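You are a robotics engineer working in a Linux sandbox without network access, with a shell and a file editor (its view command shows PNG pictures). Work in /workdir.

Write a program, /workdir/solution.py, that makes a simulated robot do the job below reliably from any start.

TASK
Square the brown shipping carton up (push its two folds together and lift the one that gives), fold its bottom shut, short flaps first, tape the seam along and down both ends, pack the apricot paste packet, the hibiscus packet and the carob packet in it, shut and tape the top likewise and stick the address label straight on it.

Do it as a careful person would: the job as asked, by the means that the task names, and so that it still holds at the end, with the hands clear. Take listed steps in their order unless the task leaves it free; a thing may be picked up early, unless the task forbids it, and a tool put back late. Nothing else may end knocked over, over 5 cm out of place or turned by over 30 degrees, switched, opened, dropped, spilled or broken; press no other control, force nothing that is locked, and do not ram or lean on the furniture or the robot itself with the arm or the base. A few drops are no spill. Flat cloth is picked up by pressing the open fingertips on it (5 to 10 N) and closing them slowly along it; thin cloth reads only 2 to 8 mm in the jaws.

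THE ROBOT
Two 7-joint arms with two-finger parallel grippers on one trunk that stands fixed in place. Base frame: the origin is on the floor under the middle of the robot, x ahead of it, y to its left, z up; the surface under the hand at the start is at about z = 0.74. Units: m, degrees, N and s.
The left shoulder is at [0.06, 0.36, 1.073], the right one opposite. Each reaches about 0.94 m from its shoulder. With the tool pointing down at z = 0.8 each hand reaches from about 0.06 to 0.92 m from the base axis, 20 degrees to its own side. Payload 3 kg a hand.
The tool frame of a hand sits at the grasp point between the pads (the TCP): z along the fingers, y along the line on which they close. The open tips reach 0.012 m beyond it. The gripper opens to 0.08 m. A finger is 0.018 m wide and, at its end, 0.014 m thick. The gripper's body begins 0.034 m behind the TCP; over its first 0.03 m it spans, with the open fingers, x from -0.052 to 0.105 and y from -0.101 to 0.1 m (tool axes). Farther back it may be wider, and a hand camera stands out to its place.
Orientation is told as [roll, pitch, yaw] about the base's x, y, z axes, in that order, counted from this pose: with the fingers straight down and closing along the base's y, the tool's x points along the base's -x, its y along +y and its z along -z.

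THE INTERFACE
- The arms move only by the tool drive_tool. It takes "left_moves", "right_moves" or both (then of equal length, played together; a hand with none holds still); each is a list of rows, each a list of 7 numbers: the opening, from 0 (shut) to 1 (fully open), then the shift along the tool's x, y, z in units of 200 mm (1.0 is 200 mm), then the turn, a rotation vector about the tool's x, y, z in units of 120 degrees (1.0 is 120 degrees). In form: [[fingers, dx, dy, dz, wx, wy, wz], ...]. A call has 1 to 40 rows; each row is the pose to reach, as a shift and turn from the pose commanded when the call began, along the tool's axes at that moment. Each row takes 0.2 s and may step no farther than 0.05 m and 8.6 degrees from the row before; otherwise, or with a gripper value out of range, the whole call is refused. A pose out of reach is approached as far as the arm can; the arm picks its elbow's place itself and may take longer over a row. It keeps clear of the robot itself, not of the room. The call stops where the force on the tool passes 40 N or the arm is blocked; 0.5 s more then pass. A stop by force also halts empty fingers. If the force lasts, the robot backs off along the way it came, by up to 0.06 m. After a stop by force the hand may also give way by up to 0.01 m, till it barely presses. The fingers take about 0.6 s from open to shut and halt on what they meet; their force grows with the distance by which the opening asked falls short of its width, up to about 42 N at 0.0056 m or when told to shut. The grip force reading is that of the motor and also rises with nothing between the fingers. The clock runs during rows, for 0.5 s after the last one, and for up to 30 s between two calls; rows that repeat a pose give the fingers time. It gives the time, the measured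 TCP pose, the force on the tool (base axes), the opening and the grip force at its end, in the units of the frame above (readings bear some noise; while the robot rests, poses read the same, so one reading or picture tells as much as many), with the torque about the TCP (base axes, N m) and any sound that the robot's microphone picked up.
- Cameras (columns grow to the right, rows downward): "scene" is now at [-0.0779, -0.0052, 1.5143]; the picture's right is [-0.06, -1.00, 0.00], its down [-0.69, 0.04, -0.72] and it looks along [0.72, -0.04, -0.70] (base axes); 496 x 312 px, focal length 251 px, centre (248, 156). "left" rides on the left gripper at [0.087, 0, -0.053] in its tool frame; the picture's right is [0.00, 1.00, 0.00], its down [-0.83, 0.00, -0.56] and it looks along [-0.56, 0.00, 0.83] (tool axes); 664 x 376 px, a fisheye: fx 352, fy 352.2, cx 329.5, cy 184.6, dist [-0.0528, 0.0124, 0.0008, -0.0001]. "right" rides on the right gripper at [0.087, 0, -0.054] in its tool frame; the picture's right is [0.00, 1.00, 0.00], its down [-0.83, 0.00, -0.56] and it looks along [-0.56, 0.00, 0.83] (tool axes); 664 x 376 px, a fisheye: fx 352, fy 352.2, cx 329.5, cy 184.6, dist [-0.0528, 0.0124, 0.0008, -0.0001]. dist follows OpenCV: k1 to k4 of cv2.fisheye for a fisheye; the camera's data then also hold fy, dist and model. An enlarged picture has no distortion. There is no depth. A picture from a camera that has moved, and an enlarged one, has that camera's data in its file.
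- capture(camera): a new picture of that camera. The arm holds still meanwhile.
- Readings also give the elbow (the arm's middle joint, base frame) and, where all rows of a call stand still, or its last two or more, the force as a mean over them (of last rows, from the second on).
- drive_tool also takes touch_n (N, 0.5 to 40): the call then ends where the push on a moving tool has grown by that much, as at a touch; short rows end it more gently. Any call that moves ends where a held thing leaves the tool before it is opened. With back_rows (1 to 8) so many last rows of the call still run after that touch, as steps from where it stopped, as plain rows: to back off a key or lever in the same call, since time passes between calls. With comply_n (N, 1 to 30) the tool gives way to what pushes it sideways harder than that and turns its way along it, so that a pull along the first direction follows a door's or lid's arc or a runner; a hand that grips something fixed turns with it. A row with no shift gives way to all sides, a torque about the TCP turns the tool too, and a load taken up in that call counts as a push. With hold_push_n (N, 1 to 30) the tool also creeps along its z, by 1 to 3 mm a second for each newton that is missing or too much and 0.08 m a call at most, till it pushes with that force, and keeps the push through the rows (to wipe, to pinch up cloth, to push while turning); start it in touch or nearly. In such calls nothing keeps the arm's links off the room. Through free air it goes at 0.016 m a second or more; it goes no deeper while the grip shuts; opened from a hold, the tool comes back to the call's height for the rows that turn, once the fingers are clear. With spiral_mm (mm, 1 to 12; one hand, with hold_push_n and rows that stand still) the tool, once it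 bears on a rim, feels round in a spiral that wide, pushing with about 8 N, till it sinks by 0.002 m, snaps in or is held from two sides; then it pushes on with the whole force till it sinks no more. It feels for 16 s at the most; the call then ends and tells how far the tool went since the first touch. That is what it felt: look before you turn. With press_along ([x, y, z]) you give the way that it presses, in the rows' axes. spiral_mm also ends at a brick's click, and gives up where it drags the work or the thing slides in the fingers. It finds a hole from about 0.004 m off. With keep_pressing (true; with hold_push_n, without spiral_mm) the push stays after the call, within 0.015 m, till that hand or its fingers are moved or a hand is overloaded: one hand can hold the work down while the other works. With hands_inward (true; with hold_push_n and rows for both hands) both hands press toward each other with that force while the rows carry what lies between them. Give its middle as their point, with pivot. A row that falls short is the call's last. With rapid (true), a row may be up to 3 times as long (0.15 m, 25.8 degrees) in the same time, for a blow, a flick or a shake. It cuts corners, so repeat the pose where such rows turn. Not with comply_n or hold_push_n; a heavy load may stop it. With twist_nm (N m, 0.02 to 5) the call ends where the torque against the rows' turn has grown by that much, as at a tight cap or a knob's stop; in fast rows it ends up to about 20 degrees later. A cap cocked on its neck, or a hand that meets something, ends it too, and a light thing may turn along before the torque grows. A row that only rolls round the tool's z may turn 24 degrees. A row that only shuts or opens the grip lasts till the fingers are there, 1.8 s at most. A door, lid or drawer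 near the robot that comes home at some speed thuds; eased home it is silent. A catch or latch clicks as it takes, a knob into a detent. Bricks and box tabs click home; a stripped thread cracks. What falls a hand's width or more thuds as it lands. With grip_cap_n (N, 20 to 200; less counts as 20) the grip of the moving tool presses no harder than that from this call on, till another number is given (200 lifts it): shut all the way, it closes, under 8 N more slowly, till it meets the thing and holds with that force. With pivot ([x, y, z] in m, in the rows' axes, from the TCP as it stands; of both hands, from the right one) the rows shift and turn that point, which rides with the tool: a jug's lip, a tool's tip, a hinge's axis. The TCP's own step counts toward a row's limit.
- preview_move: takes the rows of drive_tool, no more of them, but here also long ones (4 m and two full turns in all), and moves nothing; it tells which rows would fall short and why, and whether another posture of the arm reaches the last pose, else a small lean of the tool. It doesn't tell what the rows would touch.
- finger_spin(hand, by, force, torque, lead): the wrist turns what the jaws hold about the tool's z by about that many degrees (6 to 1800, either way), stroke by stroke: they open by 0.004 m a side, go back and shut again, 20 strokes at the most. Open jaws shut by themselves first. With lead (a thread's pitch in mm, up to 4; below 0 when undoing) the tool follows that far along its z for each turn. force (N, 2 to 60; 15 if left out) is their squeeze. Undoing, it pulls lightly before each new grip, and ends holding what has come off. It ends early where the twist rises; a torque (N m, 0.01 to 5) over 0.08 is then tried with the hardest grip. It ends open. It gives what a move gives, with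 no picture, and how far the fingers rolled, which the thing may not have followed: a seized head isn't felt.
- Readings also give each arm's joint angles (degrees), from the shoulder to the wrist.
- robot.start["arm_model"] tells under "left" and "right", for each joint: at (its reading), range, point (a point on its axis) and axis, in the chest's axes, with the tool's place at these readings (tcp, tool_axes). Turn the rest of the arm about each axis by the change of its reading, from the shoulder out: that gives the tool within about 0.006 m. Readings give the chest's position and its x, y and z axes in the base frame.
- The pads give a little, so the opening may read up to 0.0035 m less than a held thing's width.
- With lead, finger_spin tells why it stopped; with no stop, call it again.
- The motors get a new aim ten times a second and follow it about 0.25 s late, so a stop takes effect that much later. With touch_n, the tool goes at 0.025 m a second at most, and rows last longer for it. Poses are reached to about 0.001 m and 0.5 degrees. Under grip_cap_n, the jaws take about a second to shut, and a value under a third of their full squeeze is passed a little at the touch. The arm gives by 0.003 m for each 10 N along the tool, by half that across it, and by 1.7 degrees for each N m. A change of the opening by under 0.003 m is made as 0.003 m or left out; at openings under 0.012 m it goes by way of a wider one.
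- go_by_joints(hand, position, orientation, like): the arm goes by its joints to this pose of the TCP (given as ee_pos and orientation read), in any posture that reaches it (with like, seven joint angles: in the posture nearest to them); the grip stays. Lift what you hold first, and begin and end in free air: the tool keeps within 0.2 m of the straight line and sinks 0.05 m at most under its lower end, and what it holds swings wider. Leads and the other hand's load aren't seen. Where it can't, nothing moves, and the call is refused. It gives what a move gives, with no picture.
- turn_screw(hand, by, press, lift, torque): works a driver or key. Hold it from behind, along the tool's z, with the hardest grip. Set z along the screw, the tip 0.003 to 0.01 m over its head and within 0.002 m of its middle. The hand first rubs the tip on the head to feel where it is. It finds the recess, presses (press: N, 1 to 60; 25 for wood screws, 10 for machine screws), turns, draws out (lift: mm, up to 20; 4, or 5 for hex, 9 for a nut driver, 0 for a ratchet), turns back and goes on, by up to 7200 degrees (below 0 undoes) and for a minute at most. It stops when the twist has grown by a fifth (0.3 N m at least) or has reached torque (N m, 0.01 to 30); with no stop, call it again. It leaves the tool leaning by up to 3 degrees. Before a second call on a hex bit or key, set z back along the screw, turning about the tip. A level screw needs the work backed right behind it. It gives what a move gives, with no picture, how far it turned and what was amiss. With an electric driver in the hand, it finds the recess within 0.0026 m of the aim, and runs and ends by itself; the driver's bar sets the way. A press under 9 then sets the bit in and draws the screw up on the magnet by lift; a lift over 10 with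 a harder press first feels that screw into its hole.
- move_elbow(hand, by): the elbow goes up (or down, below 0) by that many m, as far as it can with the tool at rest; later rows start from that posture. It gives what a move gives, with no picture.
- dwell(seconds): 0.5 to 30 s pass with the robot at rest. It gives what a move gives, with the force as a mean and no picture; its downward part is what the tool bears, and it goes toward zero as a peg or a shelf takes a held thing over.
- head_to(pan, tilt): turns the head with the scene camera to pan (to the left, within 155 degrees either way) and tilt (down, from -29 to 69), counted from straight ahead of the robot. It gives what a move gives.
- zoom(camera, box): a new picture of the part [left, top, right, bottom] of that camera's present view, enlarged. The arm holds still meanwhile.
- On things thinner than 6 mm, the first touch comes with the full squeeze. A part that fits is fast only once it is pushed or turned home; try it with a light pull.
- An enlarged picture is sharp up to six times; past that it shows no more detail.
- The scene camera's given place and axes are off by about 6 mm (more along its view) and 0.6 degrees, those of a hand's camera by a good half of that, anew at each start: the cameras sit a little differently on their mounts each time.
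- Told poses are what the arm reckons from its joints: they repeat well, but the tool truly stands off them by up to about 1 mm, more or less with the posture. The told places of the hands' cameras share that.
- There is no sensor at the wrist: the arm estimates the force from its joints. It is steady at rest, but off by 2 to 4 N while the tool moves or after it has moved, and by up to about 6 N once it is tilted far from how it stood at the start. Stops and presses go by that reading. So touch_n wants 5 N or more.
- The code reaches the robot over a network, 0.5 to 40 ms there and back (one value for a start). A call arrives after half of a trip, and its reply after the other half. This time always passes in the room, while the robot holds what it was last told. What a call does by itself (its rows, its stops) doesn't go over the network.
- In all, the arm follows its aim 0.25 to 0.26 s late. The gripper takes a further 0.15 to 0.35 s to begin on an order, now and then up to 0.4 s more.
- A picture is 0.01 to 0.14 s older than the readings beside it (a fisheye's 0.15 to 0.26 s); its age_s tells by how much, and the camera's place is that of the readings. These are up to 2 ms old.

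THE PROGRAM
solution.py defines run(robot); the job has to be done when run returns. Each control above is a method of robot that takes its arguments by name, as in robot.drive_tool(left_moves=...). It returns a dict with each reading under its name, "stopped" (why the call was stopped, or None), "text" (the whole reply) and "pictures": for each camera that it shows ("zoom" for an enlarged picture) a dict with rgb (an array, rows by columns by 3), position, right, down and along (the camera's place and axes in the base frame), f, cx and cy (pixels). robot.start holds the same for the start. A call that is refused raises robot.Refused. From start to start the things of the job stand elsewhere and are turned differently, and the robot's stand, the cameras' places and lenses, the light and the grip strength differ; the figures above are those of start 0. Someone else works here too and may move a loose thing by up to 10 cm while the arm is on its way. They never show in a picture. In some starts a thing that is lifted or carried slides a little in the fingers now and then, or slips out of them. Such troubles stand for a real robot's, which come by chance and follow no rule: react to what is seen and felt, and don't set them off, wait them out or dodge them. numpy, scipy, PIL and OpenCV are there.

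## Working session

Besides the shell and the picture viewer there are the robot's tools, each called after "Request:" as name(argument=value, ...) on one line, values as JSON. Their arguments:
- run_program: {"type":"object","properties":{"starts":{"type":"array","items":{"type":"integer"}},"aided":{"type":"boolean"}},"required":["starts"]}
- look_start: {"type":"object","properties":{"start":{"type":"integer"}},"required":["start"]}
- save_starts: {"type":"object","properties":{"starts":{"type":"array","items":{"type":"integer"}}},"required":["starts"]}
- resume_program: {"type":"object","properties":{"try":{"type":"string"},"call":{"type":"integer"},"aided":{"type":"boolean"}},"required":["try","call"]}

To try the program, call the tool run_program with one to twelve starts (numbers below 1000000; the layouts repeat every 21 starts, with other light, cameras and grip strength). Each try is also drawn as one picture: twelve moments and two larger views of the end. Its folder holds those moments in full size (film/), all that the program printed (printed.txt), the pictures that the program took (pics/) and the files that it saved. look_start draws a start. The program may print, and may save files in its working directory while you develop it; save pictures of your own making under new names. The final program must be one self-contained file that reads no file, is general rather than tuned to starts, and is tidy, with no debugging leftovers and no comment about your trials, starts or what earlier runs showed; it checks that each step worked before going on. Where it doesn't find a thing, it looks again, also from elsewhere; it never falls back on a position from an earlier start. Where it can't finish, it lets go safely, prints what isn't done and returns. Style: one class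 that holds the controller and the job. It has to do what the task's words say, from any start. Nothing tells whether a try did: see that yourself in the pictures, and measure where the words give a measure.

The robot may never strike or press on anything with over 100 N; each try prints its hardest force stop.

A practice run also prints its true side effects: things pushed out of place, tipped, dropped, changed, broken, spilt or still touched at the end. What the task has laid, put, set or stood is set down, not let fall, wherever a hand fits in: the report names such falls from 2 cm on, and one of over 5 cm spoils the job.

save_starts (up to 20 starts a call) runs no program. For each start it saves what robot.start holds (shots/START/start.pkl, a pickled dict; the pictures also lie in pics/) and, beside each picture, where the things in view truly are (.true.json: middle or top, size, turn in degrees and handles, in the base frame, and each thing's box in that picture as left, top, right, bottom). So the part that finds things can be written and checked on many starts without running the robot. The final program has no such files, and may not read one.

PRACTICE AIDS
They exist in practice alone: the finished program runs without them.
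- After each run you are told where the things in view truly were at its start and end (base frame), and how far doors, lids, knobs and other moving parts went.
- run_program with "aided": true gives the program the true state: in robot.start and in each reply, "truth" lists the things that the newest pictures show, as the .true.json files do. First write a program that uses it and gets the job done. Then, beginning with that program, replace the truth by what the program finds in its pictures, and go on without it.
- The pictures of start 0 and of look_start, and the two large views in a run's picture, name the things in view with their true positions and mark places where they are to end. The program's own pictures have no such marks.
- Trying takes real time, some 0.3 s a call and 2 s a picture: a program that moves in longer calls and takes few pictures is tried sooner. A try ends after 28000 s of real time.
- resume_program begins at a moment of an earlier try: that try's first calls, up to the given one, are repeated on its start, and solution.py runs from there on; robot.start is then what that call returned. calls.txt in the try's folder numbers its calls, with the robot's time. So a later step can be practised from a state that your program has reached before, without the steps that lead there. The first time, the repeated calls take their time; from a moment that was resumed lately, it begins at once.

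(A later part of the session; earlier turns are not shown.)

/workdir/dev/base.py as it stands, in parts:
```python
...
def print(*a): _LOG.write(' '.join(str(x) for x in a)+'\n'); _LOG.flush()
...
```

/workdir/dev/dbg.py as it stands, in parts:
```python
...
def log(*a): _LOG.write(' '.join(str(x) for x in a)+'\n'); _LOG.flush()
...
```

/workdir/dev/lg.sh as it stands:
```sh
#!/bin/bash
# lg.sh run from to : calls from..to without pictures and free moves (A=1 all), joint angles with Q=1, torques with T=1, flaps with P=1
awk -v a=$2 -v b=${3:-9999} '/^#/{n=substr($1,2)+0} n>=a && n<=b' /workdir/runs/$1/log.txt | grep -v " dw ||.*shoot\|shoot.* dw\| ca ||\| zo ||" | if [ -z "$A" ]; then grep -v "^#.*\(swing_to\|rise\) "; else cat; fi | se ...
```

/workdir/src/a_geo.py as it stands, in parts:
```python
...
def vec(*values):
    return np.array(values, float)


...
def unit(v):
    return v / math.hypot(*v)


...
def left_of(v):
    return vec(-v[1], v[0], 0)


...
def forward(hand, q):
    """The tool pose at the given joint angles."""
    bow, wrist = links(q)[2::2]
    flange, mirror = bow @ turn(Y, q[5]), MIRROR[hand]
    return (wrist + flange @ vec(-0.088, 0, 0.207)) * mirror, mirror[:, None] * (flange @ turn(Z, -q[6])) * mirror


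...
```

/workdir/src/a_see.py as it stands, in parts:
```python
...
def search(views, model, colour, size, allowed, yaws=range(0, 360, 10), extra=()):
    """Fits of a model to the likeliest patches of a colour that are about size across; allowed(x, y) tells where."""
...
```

```bash
cd /workdir && for r in 065_start5 069_start14 069_start12; do echo == $r; grep "attempt.tape" runs/$r/log.txt | grep "HELD" | sed 's/work.attempt.tape.//; s/|.*HELD red t//' | head -22 | tr '\n' ';'; echo; done; python3 - <<'P'
import re,glob
# all jumps of the held gun outside of take/put_back
for f in sorted(glob.glob('/workdir/runs/0[4-6]*/log.txt')):
    last=None
    for l in open(f):
        h=re.search(r'HELD red t\[([^]]*)\]g(\d+)',l)
        if l[0]!='#': continue
        if not h:
            if ' dr ' in l or ' go ' in l: last=None
            continue
        v=list(map(int,h[1].split())); w=l.split()[2].split('tape.',1)[-1]
        if last and max(abs(a-b) for a,b in zip(v,last))>=4 and 'run_tape' not in w and 'put_back' not in w: print(f.split('/')[3],l.split()[0],w,last,v,'g'+h[2])
        last=v
P
```

```text
== 065_start5
#154 t326 take dr [-38 17 4]g37;#155 t328 take dr [-38 17 5]g37;#156 t331 rise dr [-38 17 4]g37;#157 t333 swing_to go [-38 17 5]g37;#158 t334 swing_to go [-38 18 5]g37;#159 t336 swing_to go [-37 18 4]g37;#160 t338 swing_to go [-38 18 4]g36;#161 t339 steady.approach dr [-38 17 4]g37;#162 t341 steady.approach.swing_to go [-38 18 4]g37;#163 t343 steady.approach.swing_to go [-38 18 4]g37;#164 t344 steady.approach dr [-38 17 4]g37;#165 t345 steady dr [-38 18 5]g37;#166 t349 steady dr [-38 18 4]g36;#167 t349 steady dr [-38 18 4]g37;#168 t350 steady dr [-38 18 4]g37;#169 t351 steady dr [-38 18 4]g37;#171 t356 run_tape dr [-36 17 12]g37;#172 t357 run_tape.press_wall.roll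 dr [-36 18 11]g37;#173 t358 run_tape.press_wall.roll dr [-37 18 11]g37;#174 t359 run_tape.press_wall.roll dr [-36 18 11]g37;#175 t360 run_tape.press_wall.roll dr [-37 18 11]g37;#176 t361 run_tape.press_wall.roll dr [-37 17 11]g37;
== 069_start14
#121 t266 take dr [-45 17 4]g22;#122 t269 take dr [-43 17 14]g22;#123 t272 rise dr [-41 17 21]g22;#124 t274 swing_to go [-39 18 25]g22;#125 t276 swing_to go [-39 17 25]g22;#126 t278 swing_to go [-38 17 25]g22;#127 t279 steady.approach dr [-39 17 25]g22;#128 t281 steady.approach.swing_to go [-39 17 25]g22;#129 t283 steady.approach.swing_to go [-39 17 25]g22;#130 t284 steady.approach dr [-39 17 26]g22;#131 t285 steady dr [-39 17 25]g22;#132 t289 steady dr [-39 17 26]g22;#133 t289 steady dr [-39 17 26]g22;#134 t290 steady dr [-39 17 26]g22;#135 t291 steady dr [-39 17 26]g22;#137 t295 run_tape dr [-39 17 25]g23;#138 t296 run_tape.see_droop.see_droop.shoot.shoot.wait dw [-39 17 25]g22;#140 t298 run_tape dr [-39 17 25]g22;#141 t299 run_tape.press_wall.roll dr [-39 17 25]g22;#142 t300 run_tape.press_wall.roll dr [-39 17 25]g22;#143 t301 run_tape.press_wall.roll dr [-40 17 25]g22;#144 t302 run_tape.press_wall.roll dr [-39 17 25]g22;
== 069_start12
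#128 t288 take dr [-44 16 9]g22;#129 t291 take dr [-44 18 8]g22;#130 t293 rise dr [-44 18 8]g22;#131 t295 swing_to go [-43 17 13]g22;#132 t297 swing_to go [-42 17 15]g22;#133 t299 swing_to go [-42 17 16]g22;#134 t300 swing_to go [-41 17 15]g23;#135 t301 steady.approach dr [-42 18 16]g22;#136 t303 steady.approach.swing_to go [-42 18 16]g22;#137 t305 steady.approach.swing_to go [-42 17 16]g22;#138 t306 steady.approach dr [-42 17 15]g22;#139 t307 steady dr [-42 17 16]g22;#140 t311 steady dr [-42 17 15]g22;#141 t312 steady dr [-42 17 15]g22;#142 t313 steady dr [-42 17 15]g22;#143 t313 steady dr [-42 17 15]g22;#145 t318 run_tape dr [-42 18 16]g22;#146 t319 run_tape.see_droop.see_droop.shoot.shoot.wait dw [-42 17 15]g22;#148 t320 run_tape dr [-42 18 16]g22;#149 t322 run_tape.press_wall.roll dr [-42 17 15]g22;#150 t322 run_tape.press_wall.roll dr [-41 18 16]g22;#151 t323 run_tape.press_wall.roll dr [-42 18 16]g22;
065_start5 #208 see_box.park.rise [-38, 22, 7] [-40, 18, 5] g37
066_start1 #526 swing_to [-38, 18, 1] [-36, 17, 7] g26
067_start1 #191 take [-39, 17, 4] [-38, 17, 9] g26
067_start1 #515 take [-39, 16, 9] [-40, 18, 5] g26
068_start16 #82 _run_module_as_main._run_code.rise [-41, 17, 7] [-41, 18, 11] g26
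069_start12 #131 swing_to [-44, 18, 8] [-43, 17, 13] g22
069_start12 #185 take [-43, 18, 4] [-41, 18, 12] g22
069_start12 #187 swing_to [-42, 17, 13] [-35, 16, 25] g23
069_start12 #233 take [-44, 16, 9] [-43, 18, 13] g22
069_start12 #234 rise [-43, 18, 13] [-42, 17, 17] g22
069_start12 #235 swing_to [-42, 17, 17] [-41, 17, 21] g22
069_start14 #122 take [-45, 17, 4] [-43, 17, 14] g22
069_start14 #123 rise [-43, 17, 14] [-41, 17, 21] g22
069_start14 #124 swing_to [-41, 17, 21] [-39, 18, 25] g22
069_start14 #186 take [-48, 17, 4] [-47, 17, 8] g22
069_start14 #187 rise [-47, 17, 8] [-46, 17, 17] g22
069_start14 #188 swing_to [-46, 17, 17] [-40, 18, 29] g21
069_start14 #249 take [-46, 17, 3] [-46, 18, 9] g22
069_start14 #251 swing_to [-45, 18, 9] [-40, 18, 25] g22
```

```bash
cd /workdir && cat > dev/t65.py <<'P'
exec(open('/workdir/src/a_geo.py').read())
import re,glob,sys
for f in sorted(glob.glob('/workdir/runs/%s*/log.txt'%sys.argv[1])):
    L=open(f).read().split('\n'); cur=None
    for i,l in enumerate(L):
        if not l.startswith('#'): continue
        if 'press_wall' in l:
            g=lambda k:vec(*map(float,re.search(k+r'\[([^]]*)\]',l)[1].split()))
            R=forward('left',g(' q'))[1]; t=R[:,1]*(1,1,0); t=unit(t)*np.sign(t[0]); n=left_of(t)
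            T,F,p=g(' T')@n,g(' F')@t,g(' L')@t
            if cur is None: cur=(T,F,p); s=''
            s+=' %.0f:%.1f/%.0f%s%s'%(p-cur[2],(T-cur[0])/0.143,cur[1]-F,'R' if 'rip' in L[i+1] and 'NOTE' in L[i+1] else '','^' if float(re.search(r' o([\d.]+)',l)[1])>22.15 else '')
        elif cur is not None:
            if T>cur[0]: print(f.split('/')[3],re.search(r'g(\d+)$',L[i-1] if L[i-1][0]=='#' else L[i-2])[0] if 'HELD' in (L[i-1] if L[i-1][0]=='#' else L[i-2]) else '',s,'  >R' if 'rip' in L[i+1] else '')
            cur=None
P
python3 dev/t65.py 06
```

```text
062_start0 g42  0:0.0/0 6:0.1/0 6:-0.2/-1 12:1.1/2 16:2.9/4 16:6.1/6R   >R
065_start16 g26  0:0.0/0 9:1.2/-0 6:4.6/4R 
065_start16 g26  0:0.0/0 12:0.1/-0 14:0.6/-1 20:1.3/1 23:4.4/3R   >R
065_start2 g26  0:0.0/0 8:-1.2/-2 11:-1.2/1 12:1.1/2 18:2.4/5R 16:4.8/7^   >R
065_start5 g37  0:0.0/0 -1:-0.3/0 1:-1.1/1 4:-0.7/1 7:-1.3/0 9:1.8/3 17:3.9/6 18:5.3/7 18:5.3/7 19:5.9/7 
065_start7 g38  0:0.0/0 -1:-1.0/-1 5:0.5/-1 8:3.4/3 9:5.1/5R 10:5.2/4 10:5.7/4   >R
065_start7 g38  0:0.0/0 3:0.4/1 4:0.2/0 6:3.5/4 9:5.2/6R 9:5.4/6 9:5.5/6   >R
066_start1 g25  0:0.0/0 2:2.7/4R 11:2.7/4^   >R
066_start1 g23  0:0.0/0 9:-0.4/0 13:0.1/0 6:2.3/3 20:3.5/4R^   >R
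066_start1 g26  0:0.0/0 13:-0.3/1 8:2.2/5 15:4.5/6 16:4.8/6 17:5.0/6 19:5.0/7 19:4.8/7 17:4.7/7^ 
066_start16 g26  0:0.0/0 -1:0.2/0 6:0.4/2 9:3.0/5 9:4.1/6R   >R
066_start16 g26  0:0.0/0 -0:1.4/2 1:3.9/3R 
066_start16 g26  0:0.0/0 2:-0.5/-1 3:-0.5/-1 12:1.5/1 15:3.9/3R   >R
066_start4 g25  0:0.0/0 1:2.0/2 4:5.0/5R 5:5.1/4 4:5.2/5 5:5.5/5   >R
066_start4 g25  0:0.0/0 3:1.8/3 6:3.2/5 7:4.6/5 8:5.0/4 8:4.9/4 10:4.3/4^ 
066_start5 g37  0:0.0/0 2:0.6/0 3:0.4/-0 1:0.7/-1 12:1.3/1 13:5.4/3R 14:5.6/3   >R
066_start5 g37  0:0.0/0 1:0.7/-0 6:-0.4/-0 9:-0.9/0 7:1.4/2 13:4.4/5R 13:5.4/5 13:5.2/6 14:5.8/7   >R
067_start1 g26  0:0.0/0 3:-1.3/0 6:-0.8/-0 8:2.1/3 10:4.4/4 12:4.2/6 13:4.2/7^ 
067_start1 g26  0:0.0/0 4:-1.5/1 6:1.2/4 7:3.0/6R 10:3.8/6 12:3.9/6^   >R
067_start1 g26  0:0.0/0 -1:0.3/-1 5:-0.5/-0 8:-1.5/-0 9:1.6/2 15:3.2/4R 16:3.9/3^   >R
067_start2 g27  0:0.0/0 4:0.2/2 8:2.0/4 9:4.4/4R 5:4.3/6 6:4.1/5 7:4.2/6^   >R
067_start2 g27  0:0.0/0 -1:-0.1/1 -2:-0.2/0 5:-0.1/-0 7:1.1/3 9:3.2/6 6:5.2/6R 12:5.4/6^   >R
067_start3 g31  0:0.0/0 2:0.2/1 7:2.4/3 1:3.2/5R 4:4.8/6 5:5.2/6^   >R
067_start3 g31  0:0.0/0 3:0.0/0 7:0.5/-0 7:0.5/-0 5:3.9/3 11:5.2/4R 11:5.2/4 12:4.6/4 13:6.2/5   >R
067_start4 g25  0:0.0/0 3:0.1/1 5:2.4/2 7:4.6/5R 9:5.6/5   >R
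067_start4 g25  0:0.0/0 1:-0.1/-1 3:0.0/0 12:3.6/2 8:4.6/5R 8:4.6/5 10:4.8/4^   >R
067_start6 g36  0:0.0/0 7:0.1/-1 10:0.4/-2 7:2.4/-0 10:4.9/2R 16:5.3/3 16:5.6/3   >R
067_start9 g42  0:0.0/0 5:0.8/-1 8:0.1/0 6:4.2/4 4:4.8/3R 5:5.6/4   >R
069_start10 g33  0:0.0/0 0:2.8/3R 3:3.9/5 4:3.9/5 6:4.1/6^   >R
069_start10 g32  0:0.0/0 -1:3.4/4 5:4.9/3R 5:5.1/3 5:4.9/3 8:5.7/4   >R
069_start10 g33  0:0.0/0 5:1.0/0 8:4.0/4R 9:5.5/7   >R
069_start11 g43  0:0.0/0 3:2.1/0 8:3.8/2 4:6.1/3 
069_start11 g43  0:0.0/0 3:0.6/0 5:1.2/1R 7:4.2/3 7:4.8/4R 4:5.9/5   >R
069_start11 g43  0:0.0/0 4:0.1/0 7:2.3/2 10:4.7/4R 11:5.9/5   >R
069_start12 g22  0:0.0/0 3:2.1/1 9:4.4/3 9:4.6/4 13:4.8/3^ 
069_start13 g26  0:0.0/0 7:-0.1/0 11:2.4/3 11:4.2/4R 13:4.4/4   >R
069_start13 g26  0:0.0/0 8:0.1/-1 8:2.6/0 10:4.0/2R 8:4.7/4   >R
069_start14 g22  0:0.0/0 8:0.7/-1 12:0.3/-1 17:0.1/-0 16:0.2/1 21:0.1/1 26:-0.1/-0 31:-0.5/-1 33:0.4/1 31:-0.5/0 34:0.4/1 43:0.4/1 43:0.5/1 46:0.3/1 52:0.2/2 
069_start14 g22  0:0.0/0 4:-0.3/-1 7:-0.1/-1 10:0.3/-1 13:0.4/-1 16:1.3/-1 19:0.8/-1 22:0.4/-1 25:0.5/-1 28:0.9/-1 31:0.7/-1 34:0.8/-0 37:0.7/-0 40:0.7/0 43:0.6/0 
069_start14 g23  0:0.0/0 3:-0.2/-0 5:2.6/1 7:3.9/3 9:4.1/3^ 11:4.3/3^ 12:4.5/3^ 
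```

```bash
cd /workdir && P=1 T=1 W=230 dev/lg.sh 069_start10 139 164; P=1 T=1 W=230 dev/lg.sh 069_start8 30 50; grep "PLAN\|SEE\|FLAT" runs/069_start8/log.txt
```

```text
#141 tape.steady.approach R[764 -106 1009] F[4 -0 0] T[-0.06 0.42 0.36] o80.0 || bbf=51 fbf=50 lbf=88 C[654 38 861] y-159 HELD red t[-46 17 7]g34
#142 tape.steady R[731 -12 988] F[3 1 2] T[-0.20 0.42 0.30] o80.0 || bbf=51 fbf=50 lbf=88 C[654 38 861] y-159 HELD red t[-46 17 7]g33
#143 tape.steady R[732 -12 933] F[2 1 8] T[-0.12 0.46 0.44] o65.8 || bbf=84 fbf=85 C[654 34 861] y-157 HELD red t[-46 17 7]g33
#144 tape.steady R[732 -12 929] F[-0 1 11] T[-0.15 0.43 0.36] o65.6 || bbf=89 C[654 35 861] y-158 HELD red t[-46 17 7]g33
#145 tape.steady R[731 -11 928] F[-0 0 15] T[-0.13 0.58 0.38] o65.6 || C[654 35 861] y-158 HELD red t[-46 17 7]g33
#146 tape.steady R[732 -12 928] F[0 1 19] T[-0.04 0.69 0.36] o65.9 || C[654 35 861] y-158 HELD red t[-46 17 7]g33
   SEE <lambda> 0.81 [680 -32] [22] err [-1.0 -0.8 -0.5]
#148 tape.run_tape L[440 -109 1042] F[-0 -0 -7] T[-0.45 0.03 -0.08] o21.9 || C[654 35 861] y-158 HELD red t[-45 18 7]g34
   DROOP -3.0 (89, '[-45.5 17.7 7.6]')
#151 tape.run_tape L[449 -105 1024] F[2 -2 -6] T[-0.31 0.05 -0.12] o21.9 || C[654 35 861] y-158 HELD red t[-45 17 7]g33
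#152 tape.run_tape.press_wall.roll L[462 -100 1024] F[-2 -1 -8] T[-0.66 0.33 -0.11] o21.9 || C[654 35 861] y-158 HELD red t[-45 17 8]g33
#153 tape.run_tape.press_wall.roll L[464 -100 1024] F[-5 -2 -7] T[-0.70 0.73 -0.01] o21.9 || C[654 35 861] y-158 HELD red t[-46 17 7]g33
   NOTE 153 ['heard: rip']
#154 tape.run_tape.press_wall.roll L[466 -99 1024] F[-6 -4 -5] T[-0.70 0.90 -0.14] o21.9 || C[654 35 861] y-158 HELD red t[-46 17 8]g34
#155 tape.run_tape.press_wall.roll L[467 -99 1024] F[-6 -4 -8] T[-0.90 0.83 -0.13] o22.1 || C[654 35 861] y-158 HELD red t[-46 17 7]g33
#156 tape.run_tape.press_wall.roll L[469 -98 1024] F[-7 -4 -7] T[-0.84 0.88 -0.11] o22.2 || C[654 35 861] y-158 HELD red t[-46 19 7]g33
#157 tape.run_tape.roll L[470 -97 1057] F[-5 -5 -9] T[-0.82 0.85 -0.07] o22.4 || C[655 35 861] y-158 HELD red t[-45 18 7]g33
   NOTE 157 ['heard: rip, rip']
#158 tape.run_tape.roll L[482 -95 1082] F[-12 -6 3] T[-0.84 0.97 -0.04] o23.0 || btf=3 C[655 34 861] y-157 HELD red t[-44 20 7]g33
   NOTE 158 ['heard: rip']
#159 tape.run_tape.press_top.roll L[481 -96 1082] F[-14 -6 9] T[-0.52 0.85 -0.04] o22.9 || btf=3 C[655 34 861] y-157 HELD red t[-45 20 7]g33
#160 tape.run_tape.roll L[501 -92 1090] F[-19 -9 28] T[-0.74 0.81 -0.29] o25.3 || btf=3 rbf=93 C[656 33 861] y-157 HELD red t[-40 25 6]g33
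#161 tape.run_tape.let_go.withdraw R[731 -12 948] F[3 -0 1] T[-0.04 0.36 0.22] o65.9 || lw=91 rw=91 C[693 52 861] y-158 HELD red t[-44 18 7]g33
#162 tape.run_tape.let_go.withdraw R[785 -162 998] F[2 1 2] T[-0.19 0.32 0.22] o65.9 || lw=91 rw=91 C[693 52 861] y-158 HELD red t[-44 17 6]g33
#163 tape.run_tape.press_top.roll L[576 -58 1096] F[0 -2 -7] T[-0.40 -0.01 -0.17] o21.9 || lw=91 rw=91 C[719 63 861] y-159 HELD red t[-44 18 6]g34
#164 tape.run_tape.press_top.roll L[577 -58 1089] F[0 -1 -7] T[-0.37 -0.02 -0.01] o21.9 || lw=91 rw=91 C[725 66 861] y-160 HELD red t[-44 17 6]g33
   SPOT label -0.27 [959 -29 43] err [285 420 27]
   SPOT label 0.72 [670 -452 16] err [-4 -3 0]
   SPOT label 0.56 [671 -454 15] err [-3 -5 -1]
   SPOT tape gun 0.54 [903 242 270] err None
   SPOT tape gun 0.10 [903 234 266] err None
   SPOT tape gun 0.41 [917 240 270] err None
   SPOT apricot paste packet 0.69 [708 364 157] err [-9 2 1]
   SPOT apricot paste packet 0.00 [670 378 0] err [-47 16 24]
   SPOT apricot paste packet 0.60 [723 365 163] err [6 3 7]
   SPOT hibiscus packet 0.50 [676 284 160] err [-7 0 4]
   SPOT hibiscus packet 0.28 [719 329 75] err [36 45 -81]
   SPOT hibiscus packet 0.58 [684 284 159] err [1 0 3]
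   SPOT carob packet 0.53 [642 205 153] err [-6 -1 -3]
   SPOT carob packet 0.55 [651 201 152] err [3 -5 -4]
   SPOT carob packet 0.47 [653 206 159] err [5 0 3]
   PLAN bench_cost [667 -94 87] [0.0 0.0 0.0 0.1 0.1]
   PLAN berth_cost [668 -97 87] [0.0 0.0 0.0 0.0 0.0 0.3]
   PLAN dock_cost [693 -1 25] [0.0 0.7 0.1 0.5 0.0 0.4 0.9]
STEP 3 square the carton up at call 30 t=32
   SEE tube_model 0.75 [728 -118] [296 0] err [2.8 -3.2 -0.2]
   SEE flat_model 0.82 [725 -117] [296] err [0.1 -2.4 0.4]
   PLAN squaring_cost [721 -108 -70] [0.2 0.0 0.1 0.1]
#33 square_up.approach L[480 360 1123] F[4 3 0] T[-0.25 0.40 -0.12] o19.9 | R[455 -504 1123] F[1 0 1] T[0.08 0.12 -0.03] o56.2 ||  C[694 -52 742] y-64 t0
#37 square_up.approach L[637 60 792] F[-0 4 -2] T[-0.37 0.15 -0.12] o19.9 | R[814 -297 798] F[1 -1 0] T[0.12 0.09 -0.05] o56.2 || lw=2 C[694 -52 742] y-64 t0
#38 square_up.lower L[638 58 752] F[-0 2 2] T[-0.23 0.11 0.13] o19.9 | R[813 -296 759] F[1 0 2] T[0.07 0.14 0.01] o56.2 || lw=2 C[694 -52 742] y-64 t0
#39 square_up.squeeze_folds L[645 47 752] F[-13 20 7] T[-0.40 0.34 -0.27] o19.9 | R[807 -285 761] F[9 -14 -0] T[0.00 0.17 -0.26] o56.2 || lw=3 C[697 -55 742] y-64 t0
#40 square_up.squeeze_folds L[646 46 752] F[-17 27 9] T[-0.36 0.33 -0.41] o19.9 | R[806 -286 762] F[13 -22 -0] T[-0.16 0.12 -0.34] o56.2 || lw=3 C[697 -56 742] y-65 t0
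#41 square_up.squeeze_folds L[646 46 752] F[-20 30 11] T[-0.29 0.29 -0.46] o19.9 | R[806 -286 763] F[14 -25 1] T[-0.23 0.04 -0.36] o56.2 || lw=4 C[697 -56 742] y-65 t0
#42 square_up L[656 24 752] F[-2 4 2] T[-0.27 0.23 -0.30] o19.9 | R[808 -285 841] F[2 -2 1] T[-0.04 0.06 -0.16] o56.2 || lw=35 C[709 -79 744] y-64 t1
   NOTE 42 ['stopped in row 18 (left hand): the force on the tool passed its limit at 40 N']
FAILED 3 RuntimeError('stopped in row 18 (left hand): the force on the tool passed its limit at 40 N') | move:649 < square_up:1103 < f:1590
#43 BACK.wait dw || lw=35 C[709 -79 744] y-64 t1
#44 BACK L[656 26 752] F[0 8 -1] T[0.12 0.54 -0.18] o41.0 || lw=34 C[706 -80 745] y-64 t2
   NOTE 44 ['stopped in row 1 (left hand): the force on the tool passed its limit at 40 N']
BACKOFF FAILED RuntimeError('stopped in row 1 (left hand): the force on the tool passed its limit at 40 N')
#45 BACK.wait dw || lw=33 C[709 -78 745] y-64 t2
#46 BACK L[656 26 752] F[0 3 0] T[-0.08 0.32 -0.20] o47.6 || lw=33 C[707 -78 745] y-64 t2
#47 BACK L[655 26 781] F[-0 5 -3] T[-0.10 0.32 -0.29] o47.6 || lw=38 C[706 -77 761] y-64 t5
#48 BACK R[808 -286 841] F[2 -4 0] T[-0.10 0.13 -0.09] o56.2 || lw=38 C[706 -77 761] y-64 t5
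#49 BACK R[810 -289 870] F[1 -2 -0] T[0.05 0.13 -0.15] o56.2 || lw=29 C[707 -79 777] y-64 t3
   SEE flat_model 0.88 [712 -118] [116] err [-12.7 -3.6 0.4]
   SEE flat_model 0.87 [711 -119] [116] err [-13.4 -3.9 0.2]
   SEE flat_model 0.83 [723 -120] [116 -11] err [-1.7 -5.2 0.3]
   FLAT [724 -118 296] skew [1.2 2.6 11.4] 0.0 err [-0.5 -2.6 0.3]
   PLAN bench_cost [667 -94 87] [0.0 0.0 0.0 0.1 0.1]
   PLAN berth_cost [668 -97 87] [0.0 0.0 0.0 0.0 0.0 0.3]
   PLAN dock_cost [693 -1 25] [0.0 0.7 0.1 0.5 0.0 0.4 0.9]
   SEE tube_model 0.75 [728 -118] [296 0] err [2.8 -3.2 -0.2]
   SEE flat_model 0.82 [725 -117] [296] err [0.1 -2.4 0.4]
   PLAN squaring_cost [721 -108 -70] [0.2 0.0 0.1 0.1]
   SEE tube_model 0.76 [726 -100] [290 5] err [4.6 -2.9 1.0]
   SEE flat_model 0.42 [731 -102] [292] err [9.4 -4.7 2.9]
   PLAN squaring_cost [732 -98 -101] [0.4 0.0 0.1 0.0]
   SEE tube_model 0.80 [712 -31] [288 36] err [0.7 -2.0 -0.3]
   SEE tube_model 0.80 [712 -32] [287 36] err [0.4 -2.6 -0.6]
```

```bash
cd /workdir && P=1 A=1 W=230 dev/lg.sh 069_start8 49 100 | grep -v "swing_to\|rise"; ls runs/069_start8/film
```

```text
#49 BACK R[810 -289 870] F[1 -2 -0] o56.2 || lw=29 C[707 -79 777] y-64 t3
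   NOTE 51 ['heard: thud']
STEP 3 square the carton up at call 54 t=110
   SEE tube_model 0.76 [726 -100] [290 5] err [4.6 -2.9 1.0]
   SEE flat_model 0.42 [731 -102] [292] err [9.4 -4.7 2.9]
   PLAN squaring_cost [732 -98 -101] [0.4 0.0 0.1 0.0]
#57 square_up.approach L[480 360 1124] F[1 1 -1] o19.9 | R[455 -503 1123] F[1 -1 1] o56.2 ||  C[699 -31 742] y-71 t0
#61 square_up.approach L[658 82 793] F[1 0 -2] o19.9 | R[806 -288 798] F[1 -1 1] o56.2 || lw=8 C[699 -31 742] y-71 t0
#62 square_up.lower L[659 81 753] F[1 0 0] o19.9 | R[804 -286 758] F[2 -0 3] o56.2 || lw=8 C[699 -31 742] y-71 t0
#63 square_up.squeeze_folds L[665 67 753] F[-7 15 3] o19.9 | R[801 -274 761] F[6 -12 2] o56.2 || lw=9 C[704 -41 742] y-70 t0
#64 square_up.squeeze_folds L[666 67 753] F[-14 26 7] o20.7 | R[800 -275 763] F[12 -20 4] o56.6 || lw=10 C[704 -42 742] y-70 t0
#65 square_up.squeeze_folds L[667 66 753] F[-15 29 8] o20.7 | R[800 -275 764] F[12 -24 4] o56.6 || lw=11 C[705 -42 742] y-70 t0
#66 square_up L[684 17 756] F[-2 3 -3] o19.9 | R[773 -207 888] F[4 -5 3] o56.2 || lw=109 C[738 -142 754] y-70 t4
#67 square_up L[684 20 755] F[-4 5 -1] o19.9 | R[772 -203 888] F[5 -7 3] o56.2 || lw=110 C[738 -140 755] y-70 t4
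#68 square_up.withdraw L[664 64 955] F[0 1 -2] o19.9 || lw=51 C[715 -37 742] y-71 t0
#71 square_up R[732 -105 843] F[2 -2 2] o56.2 || lw=36 C[698 12 742] y-72 t0
#72 square_up.wait dw || lw=36 C[698 12 742] y-72 t0
#73 square_up R[782 -230 895] F[1 0 1] o56.2 || lw=36 C[698 12 742] y-72 t0
#74 square_up.withdraw R[790 -248 925] F[2 0 1] o56.2 || lw=36 C[698 12 742] y-72 t0
   SEE tube_model 0.80 [712 -31] [288 36] err [0.7 -2.0 -0.3]
FAILED 3 RuntimeError('the carton did not stay square') | square_up:1113 < f:1590
#79 BACK.wait dw ||  C[698 12 742] y-72 t0
STEP 3 square the carton up at call 79 t=170
   SEE tube_model 0.80 [712 -32] [287 36] err [0.4 -2.6 -0.6]
#81 square_up.approach L[480 359 1123] F[1 0 -1] o19.9 | R[454 -503 1123] F[1 -0 1] o56.2 ||  C[698 12 742] y-72 t0
#85 square_up.approach L[661 132 794] F[-0 0 -1] o19.9 | R[772 -222 880] F[1 -1 0] o56.2 || lw=36 C[698 12 742] y-72 t0
#86 square_up.lower L[663 131 764] F[-8 5 21] o18.7 | R[770 -221 840] F[0 -1 3] o56.2 || lw=36 C[698 12 742] y-72 t0
#87 square_up.lower L[661 132 793] F[2 1 -2] o19.9 | R[771 -222 879] F[0 -0 0] o56.2 || lw=36 C[698 12 742] y-72 t0
FAILED 3 RuntimeError('a hand came down on something') | lower:657 < square_up:1100 < f:1590
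00_0s.png
01_8s.png
02_22s.png
03_62s.png
04_78s.png
05_90s.png
06_96s.png
07_107s.png
08_126s.png
09_151s.png
10_170s.png
11_184s.png
```

View /workdir/runs/069_start8/film.png

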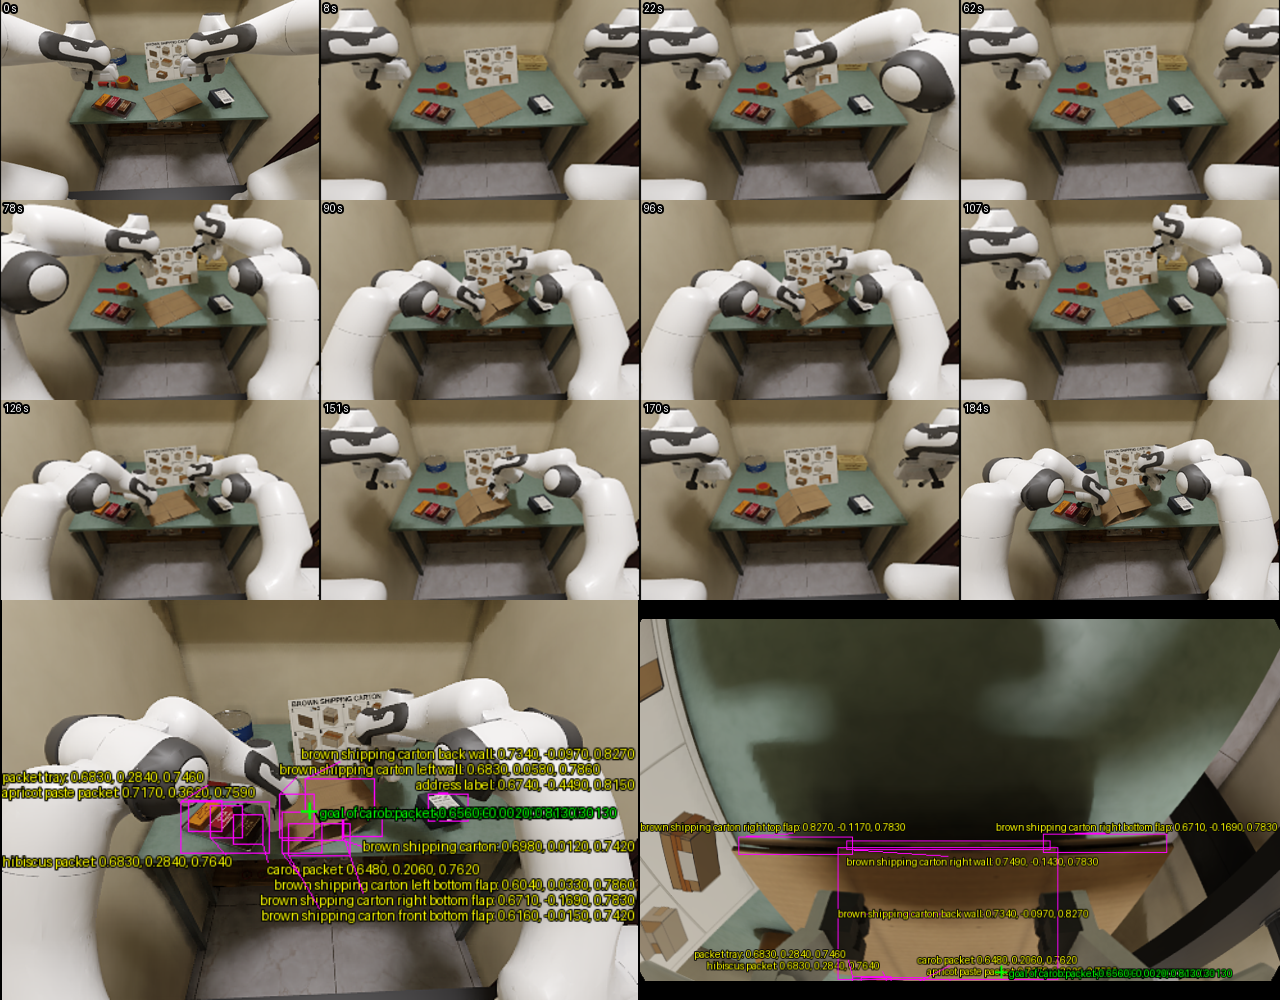

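```bash
cd /workdir && cat > dev/t66.py <<'P'
import re,glob,sys,math
for f in sorted(sum((glob.glob('/workdir/runs/%s*/log.txt'%a) for a in sys.argv[1:]),[])):
    L=open(f).read().split('\n'); n=0
    for i,l in enumerate(L):
        if l.startswith('#') and 'squeeze_folds' in l:
            n+=1
            nx=next(m for m in L[i+1:] if m.startswith('#') or not m)
            if 'squeeze_folds' not in nx:
                F=[list(map(float,x.split())) for x in re.findall(r' F\[([^]]*)\]',l)]; P=[list(map(float,x.split())) for x in re.findall(r' [LR]\[([^]]*)\]',l)]
                see=[m for m in L[:i] if 'SEE tube' in m][-1]; fl=[m for m in L[:i] if 'SEE flat' in m][-1]
                end=next((m for m in L[i:] if 'SEE tube' in m or 'FAILED' in m),'')
                print(f.split('/')[3],n,'L %.0f z%.0f h%.0f R %.0f z%.0f h%.0f d%.0f'%(math.hypot(*F[0][:2]),F[0][2],P[0][2],math.hypot(*F[1][:2]),F[1][2],P[1][2],math.dist(P[0][:2],P[1][:2])),re.findall('lw=\d+',l),'a0',see.split('] [')[1].split(']')[0].split()[1],'err',fl.split('err')[1],'->',re.findall('lw=\d+',nx),nx.split()[-3:],end[3:44]); n=0
P
python3 dev/t66.py 05 06
```

```text
053_start0 3 L 29 z4 h753 R 28 z-1 h759 d369 ['lw=2'] a0 2 err  [-2.3 -3.7 0.5] -> ['lw=106'] ['-95]', '||', 'lw=106'] SEE tube_model 0.69 [692 -10] [275 91] er
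053_start2 4 L 28 z2 h753 R 31 z0 h761 d368 ['lw=2'] a0 2 err  [2.5 -1.9 0.5] -> ['lw=108'] ['745]', 'y-84', 't2'] SEE tube_model 0.57 [817 -19] [274 92] er
053_start4 2 L 30 z2 h760 R 30 z4 h754 d368 ['lw=2'] a0 0 err  [-1.5 -4.1 0.3] -> ['lw=106'] ['745]', 'y-125', 't2'] SEE tube_model 0.68 [681 351] [235 88] er
065_start1 6 L 11 z-1 h755 R 4 z8 h762 d296 ['lw=2'] a0 -0 err  [1.5 -0.2 -0.2] -> ['lw=2'] ['742]', 'y53', 't0'] LED 3 RuntimeError("the hands did not mee
065_start1 6 L 9 z-1 h754 R 6 z8 h762 d298 ['lw=2'] a0 4 err  [1.2 0.3 0.3] -> ['lw=2'] ['742]', 'y51', 't0'] LED 3 RuntimeError("the hands did not mee
065_start1 6 L 9 z2 h755 R 5 z6 h762 d298 ['lw=2'] a0 4 err  [2.4 0.4 -0.7] -> [] [] LED 3 RuntimeError("the hands did not mee
065_start16 2 L 27 z2 h759 R 32 z7 h756 d368 ['lw=2'] a0 1 err  [-2.6 -4.4 -0.6] -> ['lw=107'] ['746]', 'y-129', 't2'] SEE tube_model 0.62 [690 344] [229 89] er
065_start2 4 L 30 z2 h754 R 30 z2 h759 d369 ['lw=2'] a0 2 err  [2.7 -2.7 0.1] -> ['lw=106'] ['745]', 'y-86', 't2'] SEE tube_model 0.57 [820 -24] [272 92] er
065_start5 3 L 27 z6 h753 R 28 z2 h761 d368 ['lw=3'] a0 1 err  [-1.7 -3.5 0.7] -> ['lw=105'] ['746]', 'y-75', 't2'] SEE tube_model 0.53 [752 2] [-75 91] err 
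065_start7 3 L 29 z6 h754 R 28 z-0 h761 d368 ['lw=3'] a0 2 err  [0.9 2.5 11.1] -> ['lw=106'] ['79]', '||', 'lw=106'] SEE tube_model 0.58 [726 -52] [276 90] er
066_start1 3 L 28 z2 h756 R 27 z5 h757 d368 ['lw=2'] a0 0 err  [1.4 -2.5 0.9] -> ['lw=106'] ['745]', 'y-100', 't2'] SEE tube_model 0.69 [645 349] [-99 90] er
066_start16 3 L 30 z1 h757 R 31 z5 h756 d367 ['lw=2'] a0 1 err  [-0.3 -5.2 -0.1] -> ['lw=2'] ['742]', 'y-98', 't0'] LED 3 RuntimeError('stopped in row 23 (le
066_start16 2 L 28 z2 h757 R 28 z4 h756 d368 ['lw=2'] a0 -10 err  [1.2 -5.4 0.4] -> ['lw=106'] ['746]', 'y-103', 't2'] SEE tube_model 0.65 [660 340] [-103 89] e
066_start2 4 L 31 z4 h754 R 32 z1 h760 d368 ['lw=2'] a0 2 err  [63.6 17.4 5.8] -> ['lw=105'] ['-90]', '||', 'lw=105'] SEE tube_model 0.61 [817 -19] [-84 90] er
066_start4 3 L 29 z2 h757 R 31 z4 h756 d369 ['lw=2'] a0 0 err  [1.0 -1.6 -0.8] -> ['lw=106'] ['745]', 'y-89', 't2'] SEE tube_model 0.63 [618 369] [-91 91] er
066_start5 4 L 30 z7 h753 R 27 z0 h760 d368 ['lw=2'] a0 1 err  [-0.6 -4.4 0.9] -> ['lw=106'] ['746]', 'y-79', 't2'] SEE tube_model 0.54 [748 -1] [280 90] err
066_start9 3 L 31 z2 h755 R 29 z4 h757 d367 ['lw=2'] a0 2 err  [-11.1 14.4 -15.8] -> ['lw=105'] ['-66]', '||', 'lw=105'] SEE tube_model 0.68 [684 -19] [-119 91] e
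067_start1 3 L 29 z0 h754 R 28 z3 h757 d369 ['lw=2'] a0 2 err  [2.5 -2.6 1.4] -> ['lw=104'] ['745]', 'y-92', 't2'] SEE tube_model 0.71 [627 349] [-92 90] er
067_start2 3 L 26 z1 h756 R 30 z3 h756 d368 ['lw=2'] a0 2 err  [-1.4 -2.3 0.4] -> ['lw=105'] ['746]', 'y-123', 't2'] SEE tube_model 0.78 [691 -58] [235 90] er
067_start3 3 L 30 z3 h754 R 29 z3 h758 d368 ['lw=2'] a0 3 err  [-21.8 27.1 -3.5] -> ['lw=106'] ['88]', '||', 'lw=106'] SEE tube_model 0.63 [727 -43] [259 90] er
067_start4 3 L 30 z2 h755 R 28 z3 h757 d369 ['lw=2'] a0 -5 err  [1.2 -3.1 -0.5] -> ['lw=105'] ['745]', 'y-86', 't2'] SEE tube_model 0.63 [640 334] [-88 91] er
067_start6 3 L 30 z7 h753 R 28 z1 h761 d368 ['lw=3'] a0 2 err  [-3.4 -6.2 0.5] -> ['lw=107'] ['746]', 'y-77', 't2'] SEE tube_model 0.51 [790 -130] [-78 91] e
067_start9 3 L 30 z1 h755 R 30 z4 h757 d368 ['lw=2'] a0 2 err  [-4.3 -6.3 0.0] -> ['lw=106'] ['746]', 'y-118', 't2'] SEE tube_model 0.69 [682 -19] [-119 90] e
069_start10 4 L 27 z4 h754 R 30 z1 h760 d368 ['lw=2'] a0 1 err  [1.7 -0.9 0.7] -> ['lw=105'] ['744]', 'y-89', 't1'] SEE tube_model 0.47 [786 -80] [271 92] er
069_start11 3 L 27 z0 h754 R 27 z1 h757 d368 ['lw=2'] a0 1 err  [-2.5 -3.3 -0.4] -> ['lw=106'] ['746]', 'y-117', 't2'] SEE tube_model 0.76 [691 -71] [241 90] er
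069_start12 3 L 27 z2 h753 R 29 z1 h758 d369 ['lw=2'] a0 2 err  [45.9 67.3 8.6] -> ['lw=107'] ['||', 'lw=107', 'rw=107'] SEE tube_model 0.57 [747 28] [-102 92] er
069_start13 3 L 29 z4 h755 R 32 z5 h758 d367 ['lw=2'] a0 1 err  [-3.4 -1.6 0.2] -> ['lw=105'] ['744]', 'y-114', 't1'] SEE tube_model 0.73 [686 -9] [-115 90] er
069_start14 3 L 30 z6 h753 R 29 z1 h759 d368 ['lw=2'] a0 2 err  [-2.0 -1.2 -0.5] -> ['lw=106'] ['746]', 'y-78', 't2'] SEE tube_model 0.63 [708 51] [280 92] err
069_start8 3 L 36 z11 h752 R 29 z1 h763 d369 ['lw=4'] a0 0 err  [0.1 -2.4 0.4] -> ['lw=35'] ['744]', 'y-64', 't1'] LED 3 RuntimeError('stopped in row 18 (le
069_start8 3 L 33 z8 h753 R 27 z4 h764 d366 ['lw=11'] a0 5 err  [9.4 -4.7 2.9] -> ['lw=109'] ['754]', 'y-70', 't4'] SEE tube_model 0.80 [712 -31] [288 36] er/workdir/dev/t66.py:12: SyntaxWarning: invalid escape sequence '\d'
  print(f.split('/')[3],n,'L %.0f z%.0f h%.0f R %.0f z%.0f h%.0f d%.0f'%(math.hypot(*F[0][:2]),F[0][2],P[0][2],math.hypot(*F[1][:2]),F[1][2],P[1][2],math.dist(P[0][:2],P[1][:2])),re.findall('lw=\d+',l),'a0',see.split('] [')[1].split(']')[0].split()[1],'err',fl.split('err')[1],'->',re.findall('lw=\d+',nx),nx.split()[-3:],end[3:44]); n=0
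/workdir/dev/t66.py:12: SyntaxWarning: invalid escape sequence '\d'
  print(f.split('/')[3],n,'L %.0f z%.0f h%.0f R %.0f z%.0f h%.0f d%.0f'%(math.hypot(*F[0][:2]),F[0][2],P[0][2],math.hypot(*F[1][:2]),F[1][2],P[1][2],math.dist(P[0][:2],P[1][:2])),re.findall('lw=\d+',l),'a0',see.split('] [')[1].split(']')[0].split()[1],'err',fl.split('err')[1],'->',re.findall('lw=\d+',nx),nx.split()[-3:],end[3:44]); n=0
```

```bash
cd /workdir && A=1 W=200 dev/lg.sh 069_start13 478 500; A=1 W=200 dev/lg.sh 067_start1 575 640 | tail -32; tail -5 runs/069_start13/calls.txt | cut -c1-200
```

```text
#478 peel_label R[600 -363 834] F[-1 -2 0] o64.0 || C[720 -73 792] y-155
#479 peel_label R[640 -363 834] F[-0 -1 0] o64.0 || C[720 -73 792] y-155
#480 peel_label R[640 -363 837] F[-2 -1 8] o0.4 || C[720 -73 792] y-155
#481 peel_label R[660 -363 964] F[-1 -1 1] o0.3 || C[720 -73 792] y-155
#482 peel_label.park.rise R[660 -362 1070] F[-0 -2 -1] o0.3 || C[720 -73 792] y-155
#483 peel_label.park.swing_to go | R[659 -350 1147] F[-1 -1 1] o0.3 || C[720 -73 792] y-155
#484 peel_label.park.swing_to go | R[584 -374 1158] F[-1 -1 1] o0.3 ||  C[720 -73 792] y-155
#485 peel_label.park.swing_to go | R[465 -469 1123] F[-1 -0 1] o0.3 ||  C[720 -73 792] y-155
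   LABEL label_model -0.39 off [-0.1 -3.4 0.9] true off [-225.3 -104.6 89.9]
STEP 18 stick the label on at call 486 t=985
   SEE model 0.79 [689 -7] [23 102 93] err [-0.7 1.0 -2.0]
#488 stick_label.approach R[466 -468 1123] F[-1 -0 1] o0.3 ||  C[720 -73 792] y-155
#489 stick_label.approach.swing_to go | R[616 -440 1143] F[-0 -1 -1] o0.3 ||  C[720 -73 792] y-155
#490 stick_label.approach.swing_to go | R[716 -248 1129] F[-2 -1 0] o0.4 || C[720 -73 792] y-155
#491 stick_label.approach.swing_to go | R[673 -44 1070] F[-1 -1 1] o0.4 || C[720 -73 792] y-155
#492 stick_label.approach R[673 -44 964] F[-1 -1 0] o0.4 || C[720 -73 792] y-155
#493 stick_label R[673 -44 924] F[-2 -1 1] o0.3 || C[720 -73 792] y-155
#494 stick_label R[656 -51 870] F[-5 -2 10] o0.3 || C[721 -73 792] y-155
#495 stick_label R[657 -51 868] F[-2 -1 2] o12.3 || C[721 -73 792] y-155
   NOTE SLOW 496 125 s for 2.3
#496 stick_label R[640 -58 887] F[-0 -1 -0] o12.3 || C[721 -73 792] y-155
   NOTE SLOW 497 221 s for 1.8
#614 stick_label R[567 278 923] F[-2 2 0] o0.3 || C[604 241 792] y-173
#615 stick_label R[549 275 868] F[0 2 1] o0.3 || C[604 241 792] y-173
#616 stick_label R[549 275 869] F[0 2 -1] o12.4 || C[604 241 792] y-173
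#617 stick_label R[532 273 887] F[-3 2 0] o12.4 || C[604 241 792] y-173
#618 stick_label.withdraw R[532 272 946] F[-1 5 -2] o12.4 || C[604 241 792] y-173
#619 stick_label.approach R[532 272 946] F[-1 4 -2] o36.3 || C[604 241 792] y-173
#620 work.attempt.stick_label.approach.swing_to go_by_joints REFUSED the controller broke the call off; the robot may have moved
#621 work.attempt.stick_label.approach.swing_to drive_tool REFUSED the controller broke the call off; the robot may have moved
FAILED 18 Refused('the controller broke the call off; the robot may have moved') | _answer:53 < call:67 < f:1472 < move:626 < swing_to:713 < approach:722 < stick_label:1369 < f:1528
#622 BACK.wait dw || C[604 241 792] y-173
#623 BACK R[601 271 891] F[-0 1 -1] o48.4 || C[604 241 792] y-173
BACKOFF FAILED RuntimeError('the right hand fell short of its goal')
#624 BACK.wait dw || C[604 241 792] y-173
#625 BACK R[601 271 891] F[-0 1 -1] o48.4 || C[604 241 792] y-173
#626 BACK R[581 267 913] F[-1 -0 -1] o48.4 || C[604 241 792] y-173
#627 BACK.park.rise R[581 268 1070] F[1 1 0] o48.4 || C[604 241 792] y-173
#628 BACK.park.swing_to go | R[546 50 1132] F[0 0 -0] o48.4 || C[604 241 792] y-173
#629 BACK.park.swing_to go | R[404 -119 1123] F[1 0 0] o48.4 || C[604 241 792] y-173
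STEP 18 stick the label on at call 629 t=1330
FAILED 18 RuntimeError('the carton does not have the shape that it should') | see_carton:944 < see_carton:1502 < measure_box:954 < see_box:959 < stick_label:1355 < f:1528
#631 work.attempt.BACK.wait dwell REFUSED the controller broke the call off; the robot may have moved
BACKOFF FAILED Refused('the controller broke the call off; the robot may have moved')
#632 BACK.wait dw || C[604 241 792] y-173
STEP 18 stick the label on at call 632 t=1336
   SEE model 0.33 [592 310] [9 151 84] err [-3.5 -2.6 1.7]
#634 stick_label.approach R[404 -119 1123] F[1 0 0] o36.3 || C[604 241 792] y-173
#635 stick_label.approach.swing_to go | R[589 78 1099] F[-0 0 -2] o36.3 || C[604 241 792] y-173
#636 stick_label.approach.swing_to go | R[636 288 949] F[1 1 -0] o36.3 || C[604 241 792] y-173
#637 stick_label.approach R[635 289 913] F[-1 2 2] o36.3 || C[604 241 792] y-173
#638 stick_label R[636 289 873] F[-2 0 0] o36.3 || C[604 241 792] y-173
#639 stick_label R[636 288 872] F[-2 0 0] o36.3 || C[604 241 792] y-173
#640 stick_label R[611 285 872] F[-0 0 1] o36.3 || C[604 241 792] y-173
493 996.4 s drive_tool
494 1001.8 s drive_tool
495 1003.1 s drive_tool
496 1005.4 s drive_tool
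497 1007.2 s drive_tool
```

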